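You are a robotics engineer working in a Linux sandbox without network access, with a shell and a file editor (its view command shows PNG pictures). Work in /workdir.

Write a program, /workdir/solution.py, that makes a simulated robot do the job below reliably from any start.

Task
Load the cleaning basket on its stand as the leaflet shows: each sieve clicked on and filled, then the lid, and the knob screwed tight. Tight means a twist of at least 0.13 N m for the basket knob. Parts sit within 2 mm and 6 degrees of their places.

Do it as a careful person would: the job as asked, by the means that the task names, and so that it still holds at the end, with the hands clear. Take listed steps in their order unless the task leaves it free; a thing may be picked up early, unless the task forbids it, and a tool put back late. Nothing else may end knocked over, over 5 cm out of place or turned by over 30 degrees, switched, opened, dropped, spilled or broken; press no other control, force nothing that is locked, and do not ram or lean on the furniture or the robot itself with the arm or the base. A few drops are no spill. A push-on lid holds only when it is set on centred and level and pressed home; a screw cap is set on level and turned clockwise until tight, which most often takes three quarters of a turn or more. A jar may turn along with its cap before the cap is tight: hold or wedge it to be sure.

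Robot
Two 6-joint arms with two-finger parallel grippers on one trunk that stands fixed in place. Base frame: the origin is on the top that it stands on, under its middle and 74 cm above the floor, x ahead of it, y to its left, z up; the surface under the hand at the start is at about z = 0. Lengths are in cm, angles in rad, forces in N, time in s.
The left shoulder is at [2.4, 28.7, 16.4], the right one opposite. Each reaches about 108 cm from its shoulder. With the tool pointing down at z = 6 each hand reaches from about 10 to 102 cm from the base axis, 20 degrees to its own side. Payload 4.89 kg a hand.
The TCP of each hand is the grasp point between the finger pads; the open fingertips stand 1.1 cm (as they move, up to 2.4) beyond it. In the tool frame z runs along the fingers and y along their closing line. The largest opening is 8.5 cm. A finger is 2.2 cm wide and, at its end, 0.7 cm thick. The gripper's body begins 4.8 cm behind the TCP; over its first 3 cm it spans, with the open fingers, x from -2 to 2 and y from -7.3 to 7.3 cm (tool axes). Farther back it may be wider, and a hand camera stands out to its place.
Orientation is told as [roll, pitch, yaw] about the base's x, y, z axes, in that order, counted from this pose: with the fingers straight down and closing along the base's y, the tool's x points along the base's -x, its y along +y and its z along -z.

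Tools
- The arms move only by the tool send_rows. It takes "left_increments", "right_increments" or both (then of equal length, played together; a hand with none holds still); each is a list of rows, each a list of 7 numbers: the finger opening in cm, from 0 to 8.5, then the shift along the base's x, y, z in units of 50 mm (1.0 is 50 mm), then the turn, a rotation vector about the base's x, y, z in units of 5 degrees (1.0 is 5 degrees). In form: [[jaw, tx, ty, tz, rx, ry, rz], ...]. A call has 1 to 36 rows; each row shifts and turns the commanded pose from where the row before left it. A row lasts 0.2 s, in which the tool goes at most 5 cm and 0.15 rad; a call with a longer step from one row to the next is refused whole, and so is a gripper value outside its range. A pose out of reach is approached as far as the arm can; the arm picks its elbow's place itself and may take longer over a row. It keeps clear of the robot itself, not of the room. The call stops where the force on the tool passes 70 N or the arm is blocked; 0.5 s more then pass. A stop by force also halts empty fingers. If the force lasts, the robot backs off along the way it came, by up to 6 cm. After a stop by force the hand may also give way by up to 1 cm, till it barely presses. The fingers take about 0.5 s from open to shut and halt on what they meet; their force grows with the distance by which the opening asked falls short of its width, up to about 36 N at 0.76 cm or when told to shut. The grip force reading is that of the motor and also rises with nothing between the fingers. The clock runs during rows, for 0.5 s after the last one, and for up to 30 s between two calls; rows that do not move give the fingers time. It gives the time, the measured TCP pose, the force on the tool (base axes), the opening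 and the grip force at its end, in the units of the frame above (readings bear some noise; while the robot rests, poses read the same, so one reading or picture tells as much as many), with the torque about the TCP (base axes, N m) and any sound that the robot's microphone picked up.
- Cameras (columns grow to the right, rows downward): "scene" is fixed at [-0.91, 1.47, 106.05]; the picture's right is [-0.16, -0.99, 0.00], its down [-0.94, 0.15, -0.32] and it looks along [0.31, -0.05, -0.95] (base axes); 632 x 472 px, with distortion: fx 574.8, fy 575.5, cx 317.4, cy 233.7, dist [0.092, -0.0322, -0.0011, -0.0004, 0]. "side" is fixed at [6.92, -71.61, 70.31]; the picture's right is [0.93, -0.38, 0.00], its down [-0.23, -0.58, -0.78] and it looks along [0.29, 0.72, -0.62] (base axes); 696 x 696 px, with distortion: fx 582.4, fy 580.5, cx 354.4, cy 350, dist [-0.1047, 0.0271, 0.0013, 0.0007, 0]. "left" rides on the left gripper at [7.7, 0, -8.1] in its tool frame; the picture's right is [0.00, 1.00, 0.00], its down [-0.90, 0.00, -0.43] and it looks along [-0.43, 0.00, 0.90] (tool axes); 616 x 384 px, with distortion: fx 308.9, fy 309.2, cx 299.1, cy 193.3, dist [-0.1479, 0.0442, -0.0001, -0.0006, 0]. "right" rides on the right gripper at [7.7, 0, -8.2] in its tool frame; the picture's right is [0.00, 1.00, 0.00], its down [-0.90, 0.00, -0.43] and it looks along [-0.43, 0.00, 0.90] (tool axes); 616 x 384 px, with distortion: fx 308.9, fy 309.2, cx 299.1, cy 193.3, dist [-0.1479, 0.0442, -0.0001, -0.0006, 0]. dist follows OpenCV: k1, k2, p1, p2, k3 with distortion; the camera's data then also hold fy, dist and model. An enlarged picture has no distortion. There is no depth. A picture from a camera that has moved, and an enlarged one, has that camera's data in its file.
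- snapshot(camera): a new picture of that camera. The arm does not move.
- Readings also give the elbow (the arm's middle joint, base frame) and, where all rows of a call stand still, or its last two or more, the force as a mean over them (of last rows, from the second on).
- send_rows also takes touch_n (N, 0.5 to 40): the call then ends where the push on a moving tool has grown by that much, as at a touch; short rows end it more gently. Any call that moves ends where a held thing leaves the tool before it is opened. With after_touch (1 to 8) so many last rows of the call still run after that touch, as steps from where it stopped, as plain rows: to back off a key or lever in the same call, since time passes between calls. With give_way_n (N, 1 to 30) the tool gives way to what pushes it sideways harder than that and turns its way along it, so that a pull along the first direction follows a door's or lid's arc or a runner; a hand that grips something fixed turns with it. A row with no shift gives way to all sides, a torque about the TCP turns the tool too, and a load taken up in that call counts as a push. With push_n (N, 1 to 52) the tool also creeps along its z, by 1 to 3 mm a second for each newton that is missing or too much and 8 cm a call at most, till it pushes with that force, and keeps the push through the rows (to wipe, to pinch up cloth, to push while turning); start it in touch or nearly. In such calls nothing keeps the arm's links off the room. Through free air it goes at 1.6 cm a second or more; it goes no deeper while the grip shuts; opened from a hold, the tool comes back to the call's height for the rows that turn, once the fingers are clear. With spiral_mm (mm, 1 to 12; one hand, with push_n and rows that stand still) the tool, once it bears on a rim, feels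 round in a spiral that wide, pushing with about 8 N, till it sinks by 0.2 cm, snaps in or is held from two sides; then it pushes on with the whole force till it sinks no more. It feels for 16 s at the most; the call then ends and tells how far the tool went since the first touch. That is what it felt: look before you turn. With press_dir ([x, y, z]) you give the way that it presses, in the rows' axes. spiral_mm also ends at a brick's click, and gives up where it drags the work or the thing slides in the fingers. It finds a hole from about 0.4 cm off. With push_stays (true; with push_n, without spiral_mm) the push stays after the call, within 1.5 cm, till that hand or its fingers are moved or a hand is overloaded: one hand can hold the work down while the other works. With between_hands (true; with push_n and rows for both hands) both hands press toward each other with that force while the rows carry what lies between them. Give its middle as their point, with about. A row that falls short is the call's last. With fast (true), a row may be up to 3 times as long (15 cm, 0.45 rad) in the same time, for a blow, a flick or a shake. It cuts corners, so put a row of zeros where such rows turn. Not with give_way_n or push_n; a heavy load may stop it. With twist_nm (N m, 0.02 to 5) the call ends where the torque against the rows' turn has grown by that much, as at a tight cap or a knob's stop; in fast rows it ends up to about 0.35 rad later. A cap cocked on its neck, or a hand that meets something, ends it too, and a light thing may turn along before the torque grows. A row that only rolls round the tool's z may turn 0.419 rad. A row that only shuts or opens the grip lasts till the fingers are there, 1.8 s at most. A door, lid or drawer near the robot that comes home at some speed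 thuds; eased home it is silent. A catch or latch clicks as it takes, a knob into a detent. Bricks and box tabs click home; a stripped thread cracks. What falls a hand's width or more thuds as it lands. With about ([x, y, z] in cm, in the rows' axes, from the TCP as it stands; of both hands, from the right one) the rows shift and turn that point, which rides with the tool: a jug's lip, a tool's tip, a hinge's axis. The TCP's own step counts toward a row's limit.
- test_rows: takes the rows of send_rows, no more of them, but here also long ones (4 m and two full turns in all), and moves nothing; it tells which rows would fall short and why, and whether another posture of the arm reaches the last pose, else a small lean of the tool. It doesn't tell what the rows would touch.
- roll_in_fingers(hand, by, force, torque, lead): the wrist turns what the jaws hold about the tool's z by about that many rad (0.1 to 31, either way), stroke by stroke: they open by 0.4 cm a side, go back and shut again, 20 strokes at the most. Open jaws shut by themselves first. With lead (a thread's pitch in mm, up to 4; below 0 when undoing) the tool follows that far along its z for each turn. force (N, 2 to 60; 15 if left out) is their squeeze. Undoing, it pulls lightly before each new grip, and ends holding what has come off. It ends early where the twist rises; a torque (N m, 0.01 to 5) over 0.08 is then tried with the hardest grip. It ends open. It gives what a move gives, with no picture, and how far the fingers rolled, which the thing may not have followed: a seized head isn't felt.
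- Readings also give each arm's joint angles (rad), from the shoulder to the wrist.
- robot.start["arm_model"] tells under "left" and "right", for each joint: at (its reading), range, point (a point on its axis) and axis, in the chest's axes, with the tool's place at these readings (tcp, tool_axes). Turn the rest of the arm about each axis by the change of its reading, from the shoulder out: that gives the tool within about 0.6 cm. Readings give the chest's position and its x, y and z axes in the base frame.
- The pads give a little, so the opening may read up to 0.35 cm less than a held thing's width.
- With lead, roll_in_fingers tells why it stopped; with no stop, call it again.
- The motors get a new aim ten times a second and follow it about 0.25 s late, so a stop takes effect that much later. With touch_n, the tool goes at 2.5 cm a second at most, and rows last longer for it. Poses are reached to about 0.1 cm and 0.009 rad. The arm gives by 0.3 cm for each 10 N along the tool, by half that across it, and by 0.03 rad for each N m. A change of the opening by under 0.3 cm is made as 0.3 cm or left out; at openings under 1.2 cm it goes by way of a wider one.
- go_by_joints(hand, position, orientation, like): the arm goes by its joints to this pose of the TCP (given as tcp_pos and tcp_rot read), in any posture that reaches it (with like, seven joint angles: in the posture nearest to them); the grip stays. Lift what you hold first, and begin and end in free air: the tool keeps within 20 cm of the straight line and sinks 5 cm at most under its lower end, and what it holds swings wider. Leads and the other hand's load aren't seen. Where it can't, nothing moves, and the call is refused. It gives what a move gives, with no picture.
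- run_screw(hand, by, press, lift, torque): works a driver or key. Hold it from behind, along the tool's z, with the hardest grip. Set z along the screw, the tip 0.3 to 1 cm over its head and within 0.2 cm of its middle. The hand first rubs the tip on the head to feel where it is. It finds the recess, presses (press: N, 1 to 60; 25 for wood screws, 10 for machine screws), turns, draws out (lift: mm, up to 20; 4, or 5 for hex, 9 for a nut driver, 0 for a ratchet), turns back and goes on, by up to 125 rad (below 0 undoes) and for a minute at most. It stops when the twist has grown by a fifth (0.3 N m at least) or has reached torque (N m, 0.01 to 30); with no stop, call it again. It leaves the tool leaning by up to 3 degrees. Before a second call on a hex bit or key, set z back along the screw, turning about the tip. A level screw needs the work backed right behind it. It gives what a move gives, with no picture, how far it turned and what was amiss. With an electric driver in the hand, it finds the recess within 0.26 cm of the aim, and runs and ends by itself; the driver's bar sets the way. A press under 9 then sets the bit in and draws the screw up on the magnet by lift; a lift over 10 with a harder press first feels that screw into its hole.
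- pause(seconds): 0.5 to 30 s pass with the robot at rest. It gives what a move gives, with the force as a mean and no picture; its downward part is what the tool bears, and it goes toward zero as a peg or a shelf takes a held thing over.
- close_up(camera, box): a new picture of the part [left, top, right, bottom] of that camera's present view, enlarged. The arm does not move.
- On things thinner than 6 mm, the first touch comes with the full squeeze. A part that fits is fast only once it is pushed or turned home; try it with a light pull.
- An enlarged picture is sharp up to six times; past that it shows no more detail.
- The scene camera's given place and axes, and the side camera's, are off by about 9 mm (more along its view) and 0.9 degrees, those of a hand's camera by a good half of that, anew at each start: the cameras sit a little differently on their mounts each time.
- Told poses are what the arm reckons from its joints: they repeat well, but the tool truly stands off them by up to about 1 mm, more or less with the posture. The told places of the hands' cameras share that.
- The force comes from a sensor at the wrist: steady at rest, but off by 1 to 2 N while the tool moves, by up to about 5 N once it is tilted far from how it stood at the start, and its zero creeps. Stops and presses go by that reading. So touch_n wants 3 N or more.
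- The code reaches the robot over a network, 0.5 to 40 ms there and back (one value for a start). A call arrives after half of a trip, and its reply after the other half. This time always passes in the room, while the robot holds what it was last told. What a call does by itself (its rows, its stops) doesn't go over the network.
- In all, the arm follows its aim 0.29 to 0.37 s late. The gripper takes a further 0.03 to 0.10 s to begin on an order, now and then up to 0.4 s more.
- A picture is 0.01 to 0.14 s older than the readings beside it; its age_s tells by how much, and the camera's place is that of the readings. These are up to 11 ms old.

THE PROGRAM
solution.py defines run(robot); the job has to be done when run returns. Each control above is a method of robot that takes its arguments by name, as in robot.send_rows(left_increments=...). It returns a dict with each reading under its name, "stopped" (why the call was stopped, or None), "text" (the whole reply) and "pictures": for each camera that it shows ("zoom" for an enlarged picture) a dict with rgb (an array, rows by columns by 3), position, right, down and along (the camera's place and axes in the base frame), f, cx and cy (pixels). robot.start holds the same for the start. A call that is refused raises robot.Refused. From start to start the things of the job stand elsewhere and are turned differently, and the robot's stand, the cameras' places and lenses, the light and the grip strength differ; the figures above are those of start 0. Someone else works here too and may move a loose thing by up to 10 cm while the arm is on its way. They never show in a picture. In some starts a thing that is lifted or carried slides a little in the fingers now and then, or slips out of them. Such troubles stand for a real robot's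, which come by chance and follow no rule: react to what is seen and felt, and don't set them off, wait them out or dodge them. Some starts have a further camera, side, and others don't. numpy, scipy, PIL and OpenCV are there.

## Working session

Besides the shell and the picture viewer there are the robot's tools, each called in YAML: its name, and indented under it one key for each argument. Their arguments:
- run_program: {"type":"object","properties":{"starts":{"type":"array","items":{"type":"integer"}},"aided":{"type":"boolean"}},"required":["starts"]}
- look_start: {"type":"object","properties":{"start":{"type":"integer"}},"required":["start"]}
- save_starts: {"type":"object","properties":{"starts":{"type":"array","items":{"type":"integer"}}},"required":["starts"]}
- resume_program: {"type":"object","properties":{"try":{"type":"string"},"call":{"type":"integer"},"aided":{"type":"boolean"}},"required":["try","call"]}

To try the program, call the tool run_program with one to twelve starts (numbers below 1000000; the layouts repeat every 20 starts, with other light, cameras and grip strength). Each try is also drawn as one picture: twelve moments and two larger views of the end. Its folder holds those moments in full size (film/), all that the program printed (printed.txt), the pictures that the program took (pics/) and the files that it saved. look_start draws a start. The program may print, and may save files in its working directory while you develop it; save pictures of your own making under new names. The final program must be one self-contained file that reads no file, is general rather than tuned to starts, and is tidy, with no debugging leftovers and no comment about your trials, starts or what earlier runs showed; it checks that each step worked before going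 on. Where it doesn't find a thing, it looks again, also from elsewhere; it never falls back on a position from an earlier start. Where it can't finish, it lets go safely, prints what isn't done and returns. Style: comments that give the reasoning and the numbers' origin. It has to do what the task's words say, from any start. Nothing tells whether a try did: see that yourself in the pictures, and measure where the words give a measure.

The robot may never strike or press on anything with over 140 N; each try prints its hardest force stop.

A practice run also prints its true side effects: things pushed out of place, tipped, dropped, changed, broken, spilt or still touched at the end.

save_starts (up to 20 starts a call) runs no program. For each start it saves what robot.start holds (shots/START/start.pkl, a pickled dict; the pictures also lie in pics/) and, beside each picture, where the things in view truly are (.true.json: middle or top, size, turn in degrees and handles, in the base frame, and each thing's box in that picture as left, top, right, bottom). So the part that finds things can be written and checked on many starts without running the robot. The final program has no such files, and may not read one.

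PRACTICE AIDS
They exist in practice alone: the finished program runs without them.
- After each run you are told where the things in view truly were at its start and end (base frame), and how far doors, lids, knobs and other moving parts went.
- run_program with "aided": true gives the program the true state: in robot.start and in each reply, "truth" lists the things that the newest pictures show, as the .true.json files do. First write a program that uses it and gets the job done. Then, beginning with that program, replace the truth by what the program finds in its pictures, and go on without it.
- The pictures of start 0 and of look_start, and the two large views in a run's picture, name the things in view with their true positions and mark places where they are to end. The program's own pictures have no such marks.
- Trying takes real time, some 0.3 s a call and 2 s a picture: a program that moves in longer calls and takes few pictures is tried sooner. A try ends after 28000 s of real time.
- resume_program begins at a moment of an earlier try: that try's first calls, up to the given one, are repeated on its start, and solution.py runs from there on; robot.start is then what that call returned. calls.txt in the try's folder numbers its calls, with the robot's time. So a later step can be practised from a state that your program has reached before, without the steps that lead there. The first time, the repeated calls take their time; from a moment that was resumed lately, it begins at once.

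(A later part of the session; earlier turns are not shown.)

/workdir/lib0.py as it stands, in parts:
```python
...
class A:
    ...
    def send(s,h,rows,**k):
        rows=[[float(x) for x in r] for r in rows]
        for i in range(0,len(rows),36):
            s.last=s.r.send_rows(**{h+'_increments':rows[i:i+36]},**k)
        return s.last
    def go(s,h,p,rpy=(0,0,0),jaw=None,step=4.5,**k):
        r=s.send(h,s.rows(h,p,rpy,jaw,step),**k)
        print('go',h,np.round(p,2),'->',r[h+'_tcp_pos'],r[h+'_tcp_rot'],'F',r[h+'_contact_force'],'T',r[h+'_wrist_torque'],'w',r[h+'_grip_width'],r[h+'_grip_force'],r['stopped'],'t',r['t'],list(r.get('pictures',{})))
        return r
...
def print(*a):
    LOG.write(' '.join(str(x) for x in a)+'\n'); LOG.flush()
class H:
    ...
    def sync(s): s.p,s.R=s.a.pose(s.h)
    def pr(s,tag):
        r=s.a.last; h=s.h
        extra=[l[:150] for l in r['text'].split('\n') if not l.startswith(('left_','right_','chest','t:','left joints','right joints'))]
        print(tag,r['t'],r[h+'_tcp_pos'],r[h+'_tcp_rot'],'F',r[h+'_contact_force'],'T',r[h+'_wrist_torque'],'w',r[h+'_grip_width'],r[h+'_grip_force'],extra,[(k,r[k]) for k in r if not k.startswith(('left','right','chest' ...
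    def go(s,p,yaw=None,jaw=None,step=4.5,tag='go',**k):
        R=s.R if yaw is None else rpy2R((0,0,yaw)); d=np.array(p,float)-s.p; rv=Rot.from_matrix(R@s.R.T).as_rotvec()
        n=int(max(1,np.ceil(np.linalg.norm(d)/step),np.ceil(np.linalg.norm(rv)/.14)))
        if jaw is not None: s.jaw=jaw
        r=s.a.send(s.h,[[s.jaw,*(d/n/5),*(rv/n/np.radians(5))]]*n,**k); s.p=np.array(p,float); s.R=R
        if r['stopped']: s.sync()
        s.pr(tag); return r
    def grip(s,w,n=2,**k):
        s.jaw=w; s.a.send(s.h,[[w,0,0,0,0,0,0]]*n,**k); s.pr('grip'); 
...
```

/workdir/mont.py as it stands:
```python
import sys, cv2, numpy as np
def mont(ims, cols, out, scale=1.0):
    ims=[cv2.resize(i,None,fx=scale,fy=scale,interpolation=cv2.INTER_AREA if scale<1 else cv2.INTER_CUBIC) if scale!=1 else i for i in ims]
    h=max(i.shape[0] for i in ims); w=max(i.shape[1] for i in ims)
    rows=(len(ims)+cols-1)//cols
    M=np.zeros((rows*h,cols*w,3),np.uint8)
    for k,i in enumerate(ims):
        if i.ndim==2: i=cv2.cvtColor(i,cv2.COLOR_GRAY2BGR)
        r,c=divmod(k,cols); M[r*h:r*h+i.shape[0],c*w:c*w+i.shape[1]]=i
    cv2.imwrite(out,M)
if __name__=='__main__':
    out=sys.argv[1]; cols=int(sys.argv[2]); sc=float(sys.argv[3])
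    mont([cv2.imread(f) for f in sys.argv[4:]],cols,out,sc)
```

resume_program:
  try: "008_start4"
  call: 293
  aided: true

```text
start 4: the program ran to its end; ended at 443 s after 43 calls; force stops 0; side effects: none; picture: runs/011_start4/film.png
truly, at the start (base frame, cm): empty steel case middle [30.7, -16.0, 2.0], turned -117.0 degrees; empty steel case middle [29.9, -22.2, 2.0], turned -92.0 degrees; empty steel case middle [29.2, -28.3, 2.0], turned -67.0 degrees; gold bezel middle [36.2, -16.7, 1.8], turned -117.0 degrees; gold bezel middle [35.5, -22.8, 1.8], turned -92.0 degrees; gold bezel middle [34.8, -29.0, 1.8], turned -67.0 degrees; copper case cover middle [41.8, -17.3, 1.8], turned -117.0 degrees; copper case cover middle [41.1, -23.5, 1.8], turned -92.0 degrees; copper case cover middle [40.3, -29.6, 1.8], turned -67.0 degrees; gauze lid middle [43.3, 6.5, 0.6], turned -175.0 degrees; red rimmed sieve middle [28.2, 14.3, 1.6], turned 158.0 degrees; yellow rimmed sieve middle [30.4, 35.1, 1.6], turned -96.0 degrees; blue rimmed sieve middle [43.9, 20.4, 2.2], turned 90.0 degrees; basket knob middle [7.4, -17.5, 0.9], turned 53.0 degrees; basket leaflet middle [63.4, -1.9, 13.3], turned -90.0 degrees; winding key middle [38.9, -41.2, 2.3], turned -90.0 degrees
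truly, at the end (base frame, cm): gold bezel middle [29.0, 2.7, 5.0], turned -153.0 degrees; gold bezel middle [28.8, -2.7, 5.0], turned -9.0 degrees; copper case cover middle [33.6, -0.1, 7.4], turned -120.0 degrees; copper case cover middle [29.0, 2.8, 7.4], turned -155.0 degrees; copper case cover middle [28.9, -2.6, 7.4], turned -9.0 degrees; gauze lid middle [30.5, 0.0, 9.7], turned -177.0 degrees; red rimmed sieve middle [30.5, 0.0, 3.8], turned 148.0 degrees; yellow rimmed sieve middle [30.5, 0.0, 6.1], turned -93.0 degrees; blue rimmed sieve middle [30.5, 0.0, 9.0], turned 148.0 degrees; basket knob middle [30.5, 0.0, 11.0], turned 32.0 degrees; case parts board middle [35.5, -22.8, 0.9], turned -97.0 degrees; basket leaflet middle [63.4, -1.9, 13.3], turned -90.0 degrees
```

```bash
cd /workdir; d=$(ls -d runs/*|tail -1); echo $d; cat $d/log.txt | sed 's/\[\] \[\]//' | cut -c1-160
```

```text
runs/011_start4
turn 357.3 [30.49, -0.03, 14.17] [-0.001, 0.0, -1.993] F [1.0, 0.1, -0.2] T [-0.05, 0.19, 0.03] w 2.67 33.0 
turn 365.1 [30.49, -0.03, 14.08] [-0.005, -0.002, -2.0] F [1.7, 0.2, 3.0] T [-0.16, 0.24, 0.03] w 2.67 33.1 
turn 373.1 [30.49, -0.03, 13.97] [-0.002, -0.002, -2.002] F [0.9, -0.8, 3.6] T [0.01, 0.21, 0.03] w 2.67 32.4 
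turn 380.9 [30.51, -0.03, 13.82] [-0.002, -0.002, -2.004] F [1.0, -0.1, 2.5] T [-0.1, 0.15, 0.03] w 2.67 33.2 
turn 388.9 [30.48, -0.02, 13.7] [0.002, -0.004, -2.002] F [0.4, 1.2, 3.8] T [-0.2, 0.18, 0.02] w 2.67 32.4 
turn 396.9 [30.47, -0.05, 13.55] [0.0, -0.002, -1.998] F [0.8, 0.7, 0.2] T [-0.12, 0.16, 0.02] w 2.67 32.7 
turn 404.7 [30.48, -0.04, 13.44] [-0.003, -0.003, -1.998] F [0.7, 0.7, 3.5] T [-0.18, 0.12, 0.03] w 2.67 32.6 
turn 411.3 [30.52, -0.02, 13.36] [-0.003, 0.002, 0.403] F [1.9, 0.6, 0.1] T [-0.13, 0.19, 0.02] w 2.67 33.1 
     [('gauze li', -174.0, 9.7), ('red rimm', 149.0, 3.8), ('yellow r', -91.0, 6.1), ('blue rim', 151.0, 9.0), ('basket k', 150.0, 11.1)]
creep 0.302 0.02 2.67 0.2 None
creep 0.204 0.03 2.67 0.0 None
creep 0.101 0.01 2.67 0.4 None
creep 0.003 0.03 2.67 0.0 None
creep -0.101 0.03 2.67 0.2 None
creep -0.199 0.03 2.67 0.3 None
creep -0.299 0.04 2.67 0.1 None
creep -0.398 0.02 2.67 -0.1 None
creep -0.496 0.02 2.67 0.2 None
creep -0.599 0.03 2.67 0.5 None
creep -0.7 0.03 2.67 0.7 None
creep -0.796 0.03 2.67 0.1 None
creep -0.9 0.03 2.67 0.8 None
creep -0.998 0.03 2.67 0.0 None
creep -1.098 0.04 2.67 0.2 None
creep -1.195 0.06 2.67 0.5 None
creep -1.299 0.07 2.67 0.7 None
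creep -1.4 0.09 2.67 0.2 None
creep -1.496 0.04 2.64 0.8 None
creep -1.599 0.11 2.64 0.5 None
     [('gauze li', -174.0, 9.7), ('red rimm', 149.0, 3.8), ('yellow r', -91.0, 6.1), ('blue rim', 151.0, 9.0), ('basket k', 42.0, 11.0)]
creep -1.695 0.13 2.61 0.1 None
creep -1.794 0.13 2.61 0.0 None
     [('gauze li', -177.0, 9.7), ('red rimm', 148.0, 3.8), ('yellow r', -93.0, 6.1), ('blue rim', 148.0, 9.0), ('basket k', 32.0, 11.0)]
     [('gauze li', -177.0, 9.7), ('red rimm', 148.0, 3.8), ('yellow r', -93.0, 6.1), ('blue rim', 148.0, 9.0), ('basket k', 32.0, 11.0)]
217.79048585891724
grip 441.6 [30.48, -0.04, 13.3] [-0.003, 0.0, -1.803] F [1.4, 1.3, 0.4] T [-0.19, 0.21, 0.0] w 3.65 0.1 
go 442.7 [30.5, 0.02, 21.28] [-0.003, 0.002, -1.803] F [0.9, 1.0, 0.0] T [-0.12, 0.13, -0.01] w 3.65 0.1 
```

```bash
cd /workdir && ls && cat lib0.py && cat meas.py
```

```text
cal1.py
cal4.pkl
geo1.py
geo2.py
lib0.py
meas.py
mont.py
pics
runs
shots
solution.py
start0
v
import numpy as np, cv2, pickle, time
from scipy.spatial.transform import Rotation as Rot
R0=np.diag([-1.,1.,-1.])
def rpy2R(r): return Rot.from_euler('xyz',r).as_matrix()@R0
class A:
    def __init__(s,robot):
        s.r=robot; s.last=robot.start; s.jaw={'left':8.5,'right':8.5}; s.n=0
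    def pose(s,h): return np.array(s.last[h+'_tcp_pos'],float), rpy2R(s.last[h+'_tcp_rot'])
    def rows(s,h,p,rpy,jaw=None,step=4.5,rs=0.14):
        p0,Ra=s.pose(h); d=np.array(p,float)-p0; rv=Rot.from_matrix(rpy2R(rpy)@Ra.T).as_rotvec()
        n=int(max(1,np.ceil(np.linalg.norm(d)/step),np.ceil(np.linalg.norm(rv)/rs)))
        if jaw is not None: s.jaw[h]=jaw
        return [[s.jaw[h],*(d/n/5),*(rv/n/np.radians(5))]]*n
    def send(s,h,rows,**k):
        rows=[[float(x) for x in r] for r in rows]
        for i in range(0,len(rows),36):
            s.last=s.r.send_rows(**{h+'_increments':rows[i:i+36]},**k)
        return s.last
    def go(s,h,p,rpy=(0,0,0),jaw=None,step=4.5,**k):
        r=s.send(h,s.rows(h,p,rpy,jaw,step),**k)
        print('go',h,np.round(p,2),'->',r[h+'_tcp_pos'],r[h+'_tcp_rot'],'F',r[h+'_contact_force'],'T',r[h+'_wrist_torque'],'w',r[h+'_grip_width'],r[h+'_grip_force'],r['stopped'],'t',r['t'],list(r.get('pictures',{})))
        return r
    def keep(s,name,pic):
        pickle.dump(pic,open(name+'.pkl','wb')); cv2.imwrite(name+'.png',pic['rgb'][...,::-1])
    def snap(s,cam,name):
        r=s.r.snapshot(camera=cam); p=r['pictures'][cam]; s.keep(name,p); return p
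    def zoom(s,cam,box,name):
        r=s.r.close_up(camera=cam,box=[int(b) for b in box]); p=r['pictures']['zoom']; s.keep(name,p); print(name,p['rgb'].shape,{k:v for k,v in p.items() if k!='rgb'}); return p
class Cam:
    def __init__(s,p):
        s.p=np.array(p['position'],float); s.R=np.array([p['right'],p['down'],p['along']],float)
        u,_,vt=np.linalg.svd(s.R); s.R=u@vt
        s.f=np.array([p['f'],p.get('fy') or p['f']],float); s.c=np.array([p['cx'],p['cy']],float)
        d=p.get('dist'); s.d=np.zeros(5) if d is None else np.array(d,float); s.rgb=p.get('rgb')
    def proj(s,P):
        q=(np.asarray(P,float)-s.p)@s.R.T; x=q[...,0]/q[...,2]; y=q[...,1]/q[...,2]
        k1,k2,p1,p2,k3=s.d; r2=x*x+y*y; g=1+r2*(k1+r2*(k2+r2*k3))
        return np.stack([x*g+2*p1*x*y+p2*(r2+2*x*x),y*g+p1*(r2+2*y*y)+2*p2*x*y],-1)*s.f+s.c
    def ray(s,uv):
        uv=np.asarray(uv,float); K=np.array([[s.f[0],0,s.c[0]],[0,s.f[1],s.c[1]],[0,0,1]])
        n=cv2.undistortPointsIter(uv.reshape(-1,1,2),K,s.d,None,None,(3,50,1e-9)).reshape(uv.shape)
        return np.concatenate([n,np.ones(n.shape[:-1]+(1,))],-1)@s.R
    def at(s,uv,z):
        d=s.ray(uv); return s.p+d*((z-s.p[2])/d[...,2])[...,None]
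def handcam(a,h):
    p,R=a.pose(h); m=a.r.start['pictures'][h] if 'pictures' in a.r.start and h in a.r.start['pictures'] else a.pic0[h]
    p0=np.array(a.r.start[h+'_tcp_pos']); Rs=rpy2R(a.r.start[h+'_tcp_rot']); D=R@Rs.T
    return Cam(dict(m,position=p+D@(np.array(m['position'])-p0),right=D@m['right'],down=D@m['down'],along=D@m['along']))
def zoomat(a,h,P,half,name):
    c=handcam(a,h) if h in('left','right') else Cam(a.r.start['pictures'][h])
    uv=c.proj(P); d=(np.array(P)-c.p)@c.R[2]; r=half*c.f[0]/d
    H,W=c.rgb.shape[:2]
    box=[max(0,uv[0]-r),max(0,uv[1]-r),min(W,uv[0]+r),min(H,uv[1]+r)]
    print('box',np.round(box))
    return a.zoom(h,box,name)
LOG=open('log.txt','w')
def print(*a):
    LOG.write(' '.join(str(x) for x in a)+'\n'); LOG.flush()
class H:
    "hand that tracks its commanded pose"
    def __init__(s,a,h): s.a=a; s.h=h; s.sync(); s.jaw=8.5
    def sync(s): s.p,s.R=s.a.pose(s.h)
    def pr(s,tag):
        r=s.a.last; h=s.h
        extra=[l[:150] for l in r['text'].split('\n') if not l.startswith(('left_','right_','chest','t:','left joints','right joints'))]
        print(tag,r['t'],r[h+'_tcp_pos'],r[h+'_tcp_rot'],'F',r[h+'_contact_force'],'T',r[h+'_wrist_torque'],'w',r[h+'_grip_width'],r[h+'_grip_force'],extra,[(k,r[k]) for k in r if not k.startswith(('left','right','chest','stopped')) and k not in('t','text','pictures','truth')])
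    def go(s,p,yaw=None,jaw=None,step=4.5,tag='go',**k):
        R=s.R if yaw is None else rpy2R((0,0,yaw)); d=np.array(p,float)-s.p; rv=Rot.from_matrix(R@s.R.T).as_rotvec()
        n=int(max(1,np.ceil(np.linalg.norm(d)/step),np.ceil(np.linalg.norm(rv)/.14)))
        if jaw is not None: s.jaw=jaw
        r=s.a.send(s.h,[[s.jaw,*(d/n/5),*(rv/n/np.radians(5))]]*n,**k); s.p=np.array(p,float); s.R=R
        if r['stopped']: s.sync()
        s.pr(tag); return r
    def grip(s,w,n=2,**k):
        s.jaw=w; s.a.send(s.h,[[w,0,0,0,0,0,0]]*n,**k); s.pr('grip'); 
def to(s,p,yaw=None,jaw=None,step=4.5,tag='go',fine=False,**k):
    R=s.R; s.sync(); 
    if yaw is None: yaw=np.arctan2(-R[1,0],-R[0,0])
    r=s.go(p,yaw,jaw,step,tag,**k)
    if fine:
        for i in range(3):
            q=np.array(s.a.last[s.h+'_tcp_pos']); e=np.array(p)-q
            if np.abs(e).max()<0.035: break
            s.go(s.p+0.7*e,tag='fine')
    return r
H.to=to
exec(open('/workdir/lib0.py').read())
from scipy.optimize import least_squares
from mont import mont
def load(f):
    p=pickle.load(open(f,'rb')); c=Cam(p); c.raw=p
    c.img=cv2.GaussianBlur(p['rgb'].astype(np.float32),(0,0),1.0)
    c.p0=c.p.copy(); c.R0=c.R.copy()
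    return c
def correct(c,x):
    c.p=c.p0+c.R0.T@x[:3]; c.R=Rot.from_rotvec(x[3:6]).as_matrix()@c.R0
def sample(img,uv):
    sh=uv.shape[:-1]; m=uv.reshape(-1,2).astype(np.float32); n=len(m); pad=(-n)%1000
    m=np.concatenate([m,np.zeros((pad,2),np.float32)]).reshape(-1,1000,2)
    return cv2.remap(img,m,None,cv2.INTER_LINEAR,borderMode=cv2.BORDER_REPLICATE).reshape(-1,3)[:n].reshape(*sh,3)
def circ(C,r,z,a): 
    e=np.stack([np.cos(a),np.sin(a),0*a],-1); return np.array([C[0],C[1],z])+r*e, np.stack([-np.sin(a),np.cos(a),0*a],-1)
def normals(c,P,T):
    u=c.proj(P); t=c.proj(P+0.01*T)-u; t/=np.linalg.norm(t,axis=-1,keepdims=True); return u,np.stack([t[...,1],-t[...,0]],-1)
def arc(c,C,side,n=60):
    a0=np.arctan2(c.p[1]-C[1],c.p[0]-C[0])
    if side=='all': return a0+np.arange(n)*2*np.pi/n
    return a0+(0 if side=='near' else np.pi)+np.linspace(-1.25,1.25,n//2)
def edges(c,P,T,sig):
    u,n=normals(c,P,T); K=int(3*sig)+3; k=np.arange(-K,K+1.)
    I=sample(c.img,u[:,None]+k[None,:,None]*n[:,None]); D=np.linalg.norm(I[:,2:]-I[:,:-2],axis=-1); k=k[1:-1]
    pk=(D[:,1:-1]>=D[:,2:])&(D[:,1:-1]>D[:,:-2]); S=pk*D[:,1:-1]/(D[:,1:-1]+10)*np.exp(-k[1:-1]**2/2/sig**2)
    j=S.argmax(1)+1; i=np.arange(len(u)); a,b,d=D[i,j-1],D[i,j],D[i,j+1]
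    off=k[j]+0.5*(a-d)/np.minimum(a-2*b+d,-1e-6).clip(None,-1e-6)*(S.max(1)>0)
    H,W=c.img.shape[:2]; ok=(u[:,0]>2)&(u[:,0]<W-3)&(u[:,1]>2)&(u[:,1]<H-3)
    return u+off[:,None]*n,n,S.max(1)*ok
def rz(cams,C,rs,zs,side='all'):
    M=np.zeros((len(zs),len(rs)))
    for c in cams:
        a=arc(c,C,side); e=np.stack([np.cos(a),np.sin(a),0*a],-1); T=np.stack([-np.sin(a),np.cos(a),0*a],-1)
        P=np.array([C[0],C[1],0])+rs[None,:,None,None]*e[None,None]+zs[:,None,None,None]*np.array([0,0,1.])
        u,n=normals(c,P,T); D=np.linalg.norm(sample(c.img,u+n)-sample(c.img,u-n),axis=-1)
        M+=(D/(D+15)).mean(-1)/len(cams)
    return M
def peaks(M,rs,zs,n=12):
    from scipy.ndimage import maximum_filter
    I=np.argwhere(M==maximum_filter(M,7)); I=sorted(I,key=lambda i:-M[i[0],i[1]])[:n]
    return [(round(rs[j],2),round(zs[i],2),round(M[i,j],2)) for i,j in I]
def draw(c,C,model,up=2):
    im=cv2.resize(c.rgb[...,::-1].copy(),None,fx=up,fy=up,interpolation=cv2.INTER_CUBIC)
    for m in model:
        r,z,s=m[:3]; CC=np.array(C[:2])+(m[3] if len(m)>3 else 0)
        for u in c.proj(circ(CC,r,z,arc(c,CC,s))[0]): cv2.circle(im,tuple(np.round((u+.5)*up-.5).astype(int).tolist()),1,(255,0,255),-1)
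    return im
```

```bash
cd /workdir && cat cal1.py && cat geo1.py && sed -n '/^def run/,$p' runs/008_start4/solution.py; ls runs
```

```text
exec(open('/workdir/meas.py').read())
import sys
out={}
for h in('left','right'):
  for mode in('cam','tcp'):
    cams=[load(f'runs/005_start4/cal_{h}{k}.pkl') for k in range(11)]
    if mode=='tcp':
        Rs=[rpy2R(c.raw['rpy']) for c in cams]
        M=np.mean([c.R0@R for c,R in zip(cams,Rs)],0); u,_,vt=np.linalg.svd(M); M=u@vt
        for c,R in zip(cams,Rs): c.p0=np.array(c.raw['tcp'])+R@np.array([7.7,0,-8.18]); c.R0=M@R.T
    sides=['near','far','all','all']
    x=np.r_[np.zeros(6),30.9,-0.3, 4.2,0,4.2,0.75,1.38,2.0,0.35,2.9]
    for it,sig in enumerate([12,10,8,6,4,3,2,2,1.5,1.5]):
        obs=[]
        for c in cams:
            correct(c,x)
            for j,s in enumerate(sides):
                if it<3 and j>1: continue
                a=arc(c,x[6:8],s); P,T=circ(x[6:8],x[8+2*j],x[9+2*j],a); obs.append((c,j,a)+edges(c,P,T,sig))
        x0=x.copy()
        def res(x):
            o=[]
            for c,j,a,u,n,w in obs:
                correct(c,x); o.append(((c.proj(circ(x[6:8],x[8+2*j],x[9+2*j],a)[0])-u)*n).sum(1)*w)
            return np.r_[np.concatenate(o),(x-x0)*1]
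        r=least_squares(res,x,loss='soft_l1',f_scale=0.5); x=r.x
    print(h,mode,np.round(x,3),'rms',np.sqrt(np.mean(r.fun**2)),np.median(np.abs(r.fun)))
    for c in cams: correct(c,x)
    # per view residual shift
    sh=[]
    for c in cams:
        ob=[o for o in obs if o[0] is c]
        f=lambda d:np.concatenate([((c.proj(circ(x[6:8]+d,x[8+2*j],x[9+2*j],a)[0])-u)*n).sum(1)*w for _,j,a,u,n,w in ob])
        sh.append(least_squares(f,[0,0],loss='soft_l1',f_scale=.5).x)
    print(np.round(np.array(sh).T,3))
    if mode=='cam':
        out[h]=x
        rs=np.arange(0.2,4.5,0.01); zs=np.arange(-0.3,3.3,0.02)
        for s in('all','near','far'): print(s,[tuple(map(float,p)) for p in peaks(rz(cams,x[6:8],rs,zs,s),rs,zs,7)])
pickle.dump(out,open('cal4.pkl','wb'))
exec(open('/workdir/meas.py').read())
cal=pickle.load(open('cal4.pkl','rb'))
OFF={'left':np.array([0.116,-0.022,0.10]),'right':np.array([-0.06,0.043,0.0])}
def L(run,n,h):
    c=load(f'runs/{run}_start4/{n}.pkl'); correct(c,cal[h]); c.p=c.p-OFF[h]; return c
def centre(c,C,model,sigs=(10,6,4,2,1.5)):
    C=np.array(C,float)
    for sig in sigs:
        ob=[(r,z,arc(c,C,s)) for r,z,s in model]; ob=[(r,z,a)+edges(c,*circ(C,r,z,a),sig) for r,z,a in ob]
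        C=least_squares(lambda C:np.concatenate([((c.proj(circ(C,r,z,a)[0])-u)*n).sum(1)*w for r,z,a,u,n,w in ob]),C,loss='soft_l1').x
    return C
def show(cams,C,rs,zs,sides=('all','near','far'),n=9):
    for s in sides: print('  ',s,[tuple(map(float,p)) for p in peaks(rz(cams,C,rs,zs,s),rs,zs,n)])
def search(cams,C,rs,zs):
    # centre that makes the rz map sharpest
    best=None
    for st in(0.08,0.03,0.01):
        c=[(np.sort(rz(cams,C+st*np.array([i,j]),rs,zs).ravel())[-30:].mean(),i,j) for i in(-1,0,1) for j in(-1,0,1)]
        _,i,j=max(c); C=C+st*np.array([i,j])
    return C
if __name__=='__main__':
  A_=np.arange
  for name,cams,C,m0,rs,zs in[
    ('red',[L('003','red_top','left'),L('004','red_low','right'),L('004','red_low2','right')],(28.2,14.3),[(5.65,2,'all'),(.8,2.2,'all')],A_(.2,5.9,.015),A_(-.2,3.4,.03)),
    ('yel',[L('003','yel_top','left'),L('004','yel_low','right'),L('004','yel_low2','right')],(30.4,35.1),[(5.65,2,'all'),(.8,2.2,'all')],A_(.2,5.9,.015),A_(-.2,3.4,.03)),
    ('blu',[L('003','blu_top','left'),L('003','blu_low','left'),L('003','blu_low2','left')],(43.9,20.4),[(5.65,2,'all'),(.8,2.2,'all')],A_(.1,5.9,.015),A_(-.2,4.6,.03)),
    ('lid',[L('003','lid_top','left'),L('003','lid_low','left'),L('003','lid_low2','left')],(43.3,6.5),[(5.65,.2,'all'),(1.05,1.1,'all')],A_(.2,5.9,.015),A_(-.2,1.4,.02)),
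    ('case',[L('004','case_top','right'),L('004','case_low','right')],(30.7,-16),[(1.5,2.4,'all'),(1.35,2.4,'all')],A_(.8,2,.01),A_(.6,2.6,.02)),
    ('bez',[L('004','bez_top','right'),L('004','bez_low','right')],(36.2,-16.7),[(1.6,2.1,'all'),(1.42,2.1,'all')],A_(.8,2,.01),A_(.6,2.6,.02)),
    ('cov',[L('004','cov_top','right'),L('004','cov_low','right')],(41.8,-17.3),[(1.55,1.8,'all'),(.95,2.1,'all')],A_(.5,2,.01),A_(.6,2.6,.02)),
    ('knob',[L('004','knob_top','right')],(7.4,-17.5),[(1.35,1.7,'all'),(.9,1.7,'all')],A_(.5,2,.01),np.array([1.7])),
    ]:
    C=centre(cams[0],C,m0); print(name,C); show(cams,C,rs,zs,('all','near','far') if name!='knob' else ('all',))
def run(robot):
    a=A(robot); L=H(a,'left'); R=H(a,'right'); v=np.array
    SL=v([30.55,-0.04,0]); SR=v([30.48,-0.05,0]); Z=v([0,0,1.])
    def find(h,name,near):
        r=robot.snapshot(camera=h); c=[t for t in r['truth'] if t['name']==name]
        t=min(c,key=lambda t:np.hypot(*(v(t['centre'][:2])-near[:2]))); print('found',t); return v([*t['centre'][:2],0]),t['yaw']
    def sieve(P,k,name):
        P=v([*P,0]); base=2.2+2.3*k
        L.to(P+Z*14,0,2.8); P,yaw=find('left',name,P);L.to(P+Z*8,0,2.8); P,yaw=find('left',name,P)
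        dy=(np.radians(-90-yaw)+np.pi/3)%(2*np.pi/3)-np.pi/3
        L.to(P+Z*6); L.to(P+Z*3.95,step=2,fine=True); L.grip(0); L.to(P+Z*(base+7.5)); L.to(SL+Z*(base+7.5),dy); L.to(SL+Z*(base+5.3),fine=True)
        L.go(L.p-Z*1.7,step=.1,touch_n=5,tag='set'); L.grip(2.4); L.to(SL+Z*(base+5.6)); L.grip(1.25,3); L.to(SL+Z*(base+5.1),fine=True)
        L.go(L.p-Z*.7,step=.1,touch_n=4,tag='shoulder')
        if k==0:
            for i in range(14):
                L.go(L.p-Z*.1,tag='press')
                if a.last['left_contact_force'][2]>42: break
        else:
            L.grip(1.25,10,push_n=35); print(a.last['text'][-300:])
        L.go(L.p+Z*1.3,jaw=2.6); L.to(SL+Z*(base+5.6)); 
        if k==0:
            L.grip(2.6); L.to(SL+Z*(base+4)); L.grip(0)
            for i in range(4):
                L.go(L.p+Z*.1,tag='pull')
                if a.last['left_contact_force'][2]<-4: break
            L.go(L.p-Z*.1*(i+1))
            for i in(1,2): L.go(L.p,dy-.04*i,tag='turn')
            L.go(L.p,dy,tag='turn'); L.grip(2.6)
        L.to(SL+Z*20,0); a.snap('left',name[:3]); L.to([35,25,22],0)
    def part(P,yaw,k,j,w,zpick,name):
        P=v([*P,0]); base=2.2+2.3*k; th=[0,2*np.pi/3,-2*np.pi/3][j]; Q=SR+3.1*v([np.cos(th),np.sin(th),0]); y2=(th+np.pi/2)%np.pi-np.pi/2
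        R.to(P+Z*12,np.radians(yaw+90),w); P,_=find('right',name,P); R.to(P+Z*5.2); R.to(P+Z*zpick,step=2,fine=True); R.grip(0); name=name[:3]
        if j==0: zoomat(a,'right',P+Z*2,3,name+'_grip')
        R.to(P+Z*(base+9)); R.to(Q+Z*(base+9),y2)
        if j==0: a.snap('right',name+'_over')
        R.to(Q+Z*(base+zpick+0.3),fine=True); R.go(R.p-Z*1.9,step=.1,touch_n=3,tag='set'); R.grip(w-.5); R.to(Q+Z*(base+10))
        if j==2: a.snap('right',name+'_done'); R.to([35,-25,22],0)
    sieve((28.2,14.33),0,'red rimmed sieve')
    for j,(P,y) in enumerate([((30.66,-16),-117),((29.9,-22.2),-92),((29.2,-28.3),-67)]): part(P,y,0,j,4.8,3.95,'empty steel case')
    sieve((30.4,35.15),1,'yellow rimmed sieve')
    for j,P in enumerate([(36.2,-16.65),(35.5,-22.8),(34.8,-29)]): part(P,-90,1,j,4.3,3.9,'gold bezel')
    sieve((43.92,20.42),2,'blue rimmed sieve')
    for j,P in enumerate([(41.78,-17.3),(41.1,-23.5),(40.3,-29.6)]): part(P,-90,2,j,4.0,3.95,'copper case cover')
    P=v([43.25,6.48,0]); L.to(P+Z*12,0,3.2); P,_=find('left','gauze lid',P); L.to(P+Z*2.85,step=2,fine=True); L.grip(0); L.to(P+Z*16); L.to(SL+Z*16); a.snap('left','lid_over'); L.to(SL+Z*14.6,fine=True)
    L.go(L.p-Z*3.1,step=.1,touch_n=4,tag='set'); L.grip(3); L.to(SL+Z*20); a.snap('left','lid_done'); L.to([35,25,22],0)
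    P=v([7.4,-17.5,0]); R.to([14,-15,12],0,3.6); R.to(P+Z*10); P,_=find('right','basket knob',P); R.to(P+Z*3.1,step=2,fine=True); R.grip(0); R.to(P+Z*16); R.to(SR+Z*16,0); a.snap('right','knob_over')
    R.to(SR+Z*14.8,fine=True); R.go(R.p-Z*2,step=.1,touch_n=4,tag='set')
    a.snap('side','knob_on')
002_start4
003_start4
004_start4
005_start4
006_start4
007_start4
008_start4
009_start4
010_start4
011_start4
```

```bash
cd /workdir && sed -n '/^def run/,$p' solution.py; echo; tail -40 runs/011_start4/log.txt | cut -c1-220; cat runs/011_start4/printed.txt | head -30 | cut -c1-300
```

```text
def run(robot):
    a=A(robot); R=H(a,'right'); v=np.array; Z=v([0,0,1.]); R.jaw=0; h='right'; U=1/np.radians(5)
    t0=time.time()
    def tr():
        r=robot.snapshot(camera='side'); print('    ',[(t['name'][:8],t['yaw'],t['centre'][2]) for t in r['truth'] if 'sieve' in t['name'] or 'lid' in t['name'] or 'knob' in t['name']])
    n=5; lead=0.095/2/np.pi*0.4/5
    for s in range(8):
        r=a.send(h,[[0,0,0,-lead,0,0,-0.4*U]]*(n if s<7 else 7),twist_nm=0.1); R.pr('turn')
        if r['stopped'] or s==7: break
        n=13
        a.send(h,[[3.3,0,0,0,0,0,0]]+[[3.3,0,0,0,0,0,0.4*U]]*n+[[0,0,0,0,0,0,0]])
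    tr()
    for i in range(22):
        a.send(h,[[0,0,0,0,0,0,-0.1*U]]+[[0,0,0,0,0,0,0]]*2); r=a.last; print('creep',r['right_tcp_rot'][2],r['right_wrist_torque'][2],r['right_grip_width'],r['right_contact_force'][2],r.get('heard'))
        if r['right_wrist_torque'][2]>0.1 and i%2: tr()
        if r.get('heard'): break
    tr()
    print(time.time()-t0)
    R.grip(3.6); R.sync(); R.go(R.p+8*Z)

turn 357.3 [30.49, -0.03, 14.17] [-0.001, 0.0, -1.993] F [1.0, 0.1, -0.2] T [-0.05, 0.19, 0.03] w 2.67 33.0 [] []
turn 365.1 [30.49, -0.03, 14.08] [-0.005, -0.002, -2.0] F [1.7, 0.2, 3.0] T [-0.16, 0.24, 0.03] w 2.67 33.1 [] []
turn 373.1 [30.49, -0.03, 13.97] [-0.002, -0.002, -2.002] F [0.9, -0.8, 3.6] T [0.01, 0.21, 0.03] w 2.67 32.4 [] []
turn 380.9 [30.51, -0.03, 13.82] [-0.002, -0.002, -2.004] F [1.0, -0.1, 2.5] T [-0.1, 0.15, 0.03] w 2.67 33.2 [] []
turn 388.9 [30.48, -0.02, 13.7] [0.002, -0.004, -2.002] F [0.4, 1.2, 3.8] T [-0.2, 0.18, 0.02] w 2.67 32.4 [] []
turn 396.9 [30.47, -0.05, 13.55] [0.0, -0.002, -1.998] F [0.8, 0.7, 0.2] T [-0.12, 0.16, 0.02] w 2.67 32.7 [] []
turn 404.7 [30.48, -0.04, 13.44] [-0.003, -0.003, -1.998] F [0.7, 0.7, 3.5] T [-0.18, 0.12, 0.03] w 2.67 32.6 [] []
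turn 411.3 [30.52, -0.02, 13.36] [-0.003, 0.002, 0.403] F [1.9, 0.6, 0.1] T [-0.13, 0.19, 0.02] w 2.67 33.1 [] []
     [('gauze li', -174.0, 9.7), ('red rimm', 149.0, 3.8), ('yellow r', -91.0, 6.1), ('blue rim', 151.0, 9.0), ('basket k', 150.0, 11.1)]
creep 0.302 0.02 2.67 0.2 None
creep 0.204 0.03 2.67 0.0 None
creep 0.101 0.01 2.67 0.4 None
creep 0.003 0.03 2.67 0.0 None
creep -0.101 0.03 2.67 0.2 None
creep -0.199 0.03 2.67 0.3 None
creep -0.299 0.04 2.67 0.1 None
creep -0.398 0.02 2.67 -0.1 None
creep -0.496 0.02 2.67 0.2 None
creep -0.599 0.03 2.67 0.5 None
creep -0.7 0.03 2.67 0.7 None
creep -0.796 0.03 2.67 0.1 None
creep -0.9 0.03 2.67 0.8 None
creep -0.998 0.03 2.67 0.0 None
creep -1.098 0.04 2.67 0.2 None
creep -1.195 0.06 2.67 0.5 None
creep -1.299 0.07 2.67 0.7 None
creep -1.4 0.09 2.67 0.2 None
creep -1.496 0.04 2.64 0.8 None
creep -1.599 0.11 2.64 0.5 None
     [('gauze li', -174.0, 9.7), ('red rimm', 149.0, 3.8), ('yellow r', -91.0, 6.1), ('blue rim', 151.0, 9.0), ('basket k', 42.0, 11.0)]
creep -1.695 0.13 2.61 0.1 None
creep -1.794 0.13 2.61 0.0 None
     [('gauze li', -177.0, 9.7), ('red rimm', 148.0, 3.8), ('yellow r', -93.0, 6.1), ('blue rim', 148.0, 9.0), ('basket k', 32.0, 11.0)]
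     [('gauze li', -177.0, 9.7), ('red rimm', 148.0, 3.8), ('yellow r', -93.0, 6.1), ('blue rim', 148.0, 9.0), ('basket k', 32.0, 11.0)]
217.79048585891724
grip 441.6 [30.48, -0.04, 13.3] [-0.003, 0.0, -1.803] F [1.4, 1.3, 0.4] T [-0.19, 0.21, 0.0] w 3.65 0.1 [] []
go 442.7 [30.5, 0.02, 21.28] [-0.003, 0.002, -1.803] F [0.9, 1.0, 0.0] T [-0.12, 0.13, -0.01] w 3.65 0.1 [] []
```

View /workdir/start0/pics/000_scene.png

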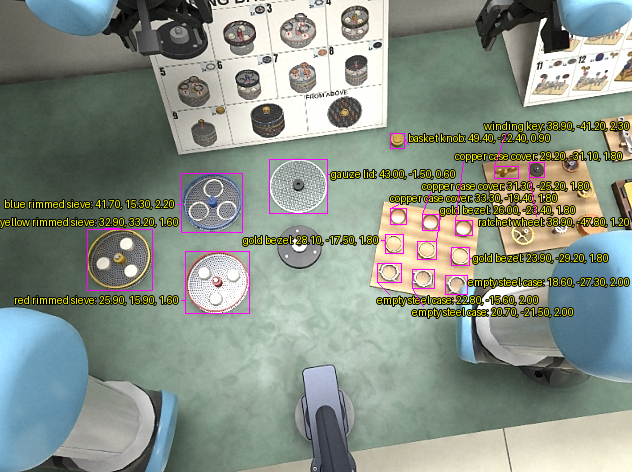

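```bash
cd /workdir && ls runs/011_start4 runs/011_start4/film; tail -45 runs/011_start4/calls.txt | cut -c1-200; cat runs/011_start4/*.txt | grep -i -E "knob|sieve|lid" | cut -c1-250 | head -20
```

```text
runs/011_start4:
calls.txt
film
film.png
log.txt
pics
printed.txt
solution.py

runs/011_start4/film:
00_356s.png
01_356s.png
02_378s.png
03_378s.png
04_378s.png
05_401s.png
06_401s.png
07_423s.png
08_423s.png
09_423s.png
10_443s.png
11_443s.png
292 355.6 s send_rows
293 355.6 s snapshot
294 357.3 s send_rows
295 361.8 s send_rows
296 365.1 s send_rows
297 369.7 s send_rows
298 373.1 s send_rows
299 377.6 s send_rows
300 380.9 s send_rows
301 385.4 s send_rows
302 388.9 s send_rows
303 393.4 s send_rows
304 396.9 s send_rows
305 401.4 s send_rows
306 404.7 s send_rows
307 409.2 s send_rows
308 411.3 s send_rows
309 411.3 s snapshot
310 412.6 s send_rows
311 413.9 s send_rows
312 415.3 s send_rows
313 416.6 s send_rows
314 417.9 s send_rows
315 419.2 s send_rows
316 420.5 s send_rows
317 421.8 s send_rows
318 423.1 s send_rows
319 424.4 s send_rows
320 425.8 s send_rows
321 427.1 s send_rows
322 428.4 s send_rows
323 429.7 s send_rows
324 431.0 s send_rows
325 432.3 s send_rows
326 433.6 s send_rows
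327 434.9 s send_rows
328 436.3 s send_rows
329 437.6 s send_rows
330 437.6 s snapshot
331 438.9 s send_rows
332 440.2 s send_rows
333 440.2 s snapshot
334 440.3 s snapshot
335 441.6 s send_rows
336 442.7 s send_rows
```

```bash
cd /workdir && cat lib0.py > solution.py && cat >> solution.py <<'EOF'
def run(robot):
    a=A(robot); R=H(a,'right'); v=np.array; Z=v([0,0,1.]); R.jaw=0; h='right'; U=1/np.radians(5)
    def tr():
        r=robot.snapshot(camera='side'); print('    ',[(t['name'][:8],t['yaw'],t['centre'][2]) for t in r['truth'] if 'sieve' in t['name'] or 'lid' in t['name'] or 'knob' in t['name']])
    a.send(h,[[3.5,0,0,0,0,0,0]]+[[3.5,0,0,-0.08/5,0,0,0.4*U]]*8+[[0,0,0,0,0,0,0]]); R.pr('regrip')
    tr()
    for i in range(30):
        a.send(h,[[0,0,0,0,0,0,-0.07*U]]+[[0,0,0,0,0,0,0]]*2); r=a.last; print('creep',r['right_tcp_rot'][2],r['right_wrist_torque'][2],r['right_grip_width'],r['right_contact_force'][2],r.get('heard'))
        if r['right_wrist_torque'][2]>0.1 and i%2: tr()
        if r.get('heard'): break
    tr()
    R.grip(3.6); R.sync(); R.go(R.p+8*Z)
    tr()
EOF
```

```text
(no output)
```

resume_program:
  try: "011_start4"
  call: 323
  aided: true

```text
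start 4: the program ran to its end; ended at 475 s after 48 calls; force stops 0; side effects: none; picture: runs/012_start4/film.png
truly, at the start (base frame, cm): empty steel case middle [30.7, -16.0, 2.0], turned -117.0 degrees; empty steel case middle [29.9, -22.2, 2.0], turned -92.0 degrees; empty steel case middle [29.2, -28.3, 2.0], turned -67.0 degrees; gold bezel middle [36.2, -16.7, 1.8], turned -117.0 degrees; gold bezel middle [35.5, -22.8, 1.8], turned -92.0 degrees; gold bezel middle [34.8, -29.0, 1.8], turned -67.0 degrees; copper case cover middle [41.8, -17.3, 1.8], turned -117.0 degrees; copper case cover middle [41.1, -23.5, 1.8], turned -92.0 degrees; copper case cover middle [40.3, -29.6, 1.8], turned -67.0 degrees; gauze lid middle [43.3, 6.5, 0.6], turned -175.0 degrees; red rimmed sieve middle [28.2, 14.3, 1.6], turned 158.0 degrees; yellow rimmed sieve middle [30.4, 35.1, 1.6], turned -96.0 degrees; blue rimmed sieve middle [43.9, 20.4, 2.2], turned 90.0 degrees; basket knob middle [7.4, -17.5, 0.9], turned 53.0 degrees; basket leaflet middle [63.4, -1.9, 13.3], turned -90.0 degrees; winding key middle [38.9, -41.2, 2.3], turned -90.0 degrees
truly, at the end (base frame, cm): gold bezel middle [30.8, 3.1, 5.0], turned 172.0 degrees; copper case cover middle [32.1, -2.6, 7.4], turned -175.0 degrees; copper case cover middle [31.9, 2.8, 7.4], turned 150.0 degrees; copper case cover middle [27.5, -0.1, 7.4], turned -64.0 degrees; gauze lid middle [30.5, 0.0, 9.6], turned 128.0 degrees; red rimmed sieve middle [30.5, 0.0, 3.8], turned 136.0 degrees; yellow rimmed sieve middle [30.5, 0.0, 6.1], turned -127.0 degrees; blue rimmed sieve middle [30.5, 0.0, 9.0], turned 93.0 degrees; basket knob middle [30.5, 0.0, 11.0], turned -34.0 degrees;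 case parts board middle [35.5, -22.8, 0.9], turned -97.0 degrees; basket leaflet middle [63.4, -1.9, 13.3], turned -90.0 degrees; pallet anchor middle [32.5, -40.8, 2.7], turned -90.0 degrees
```

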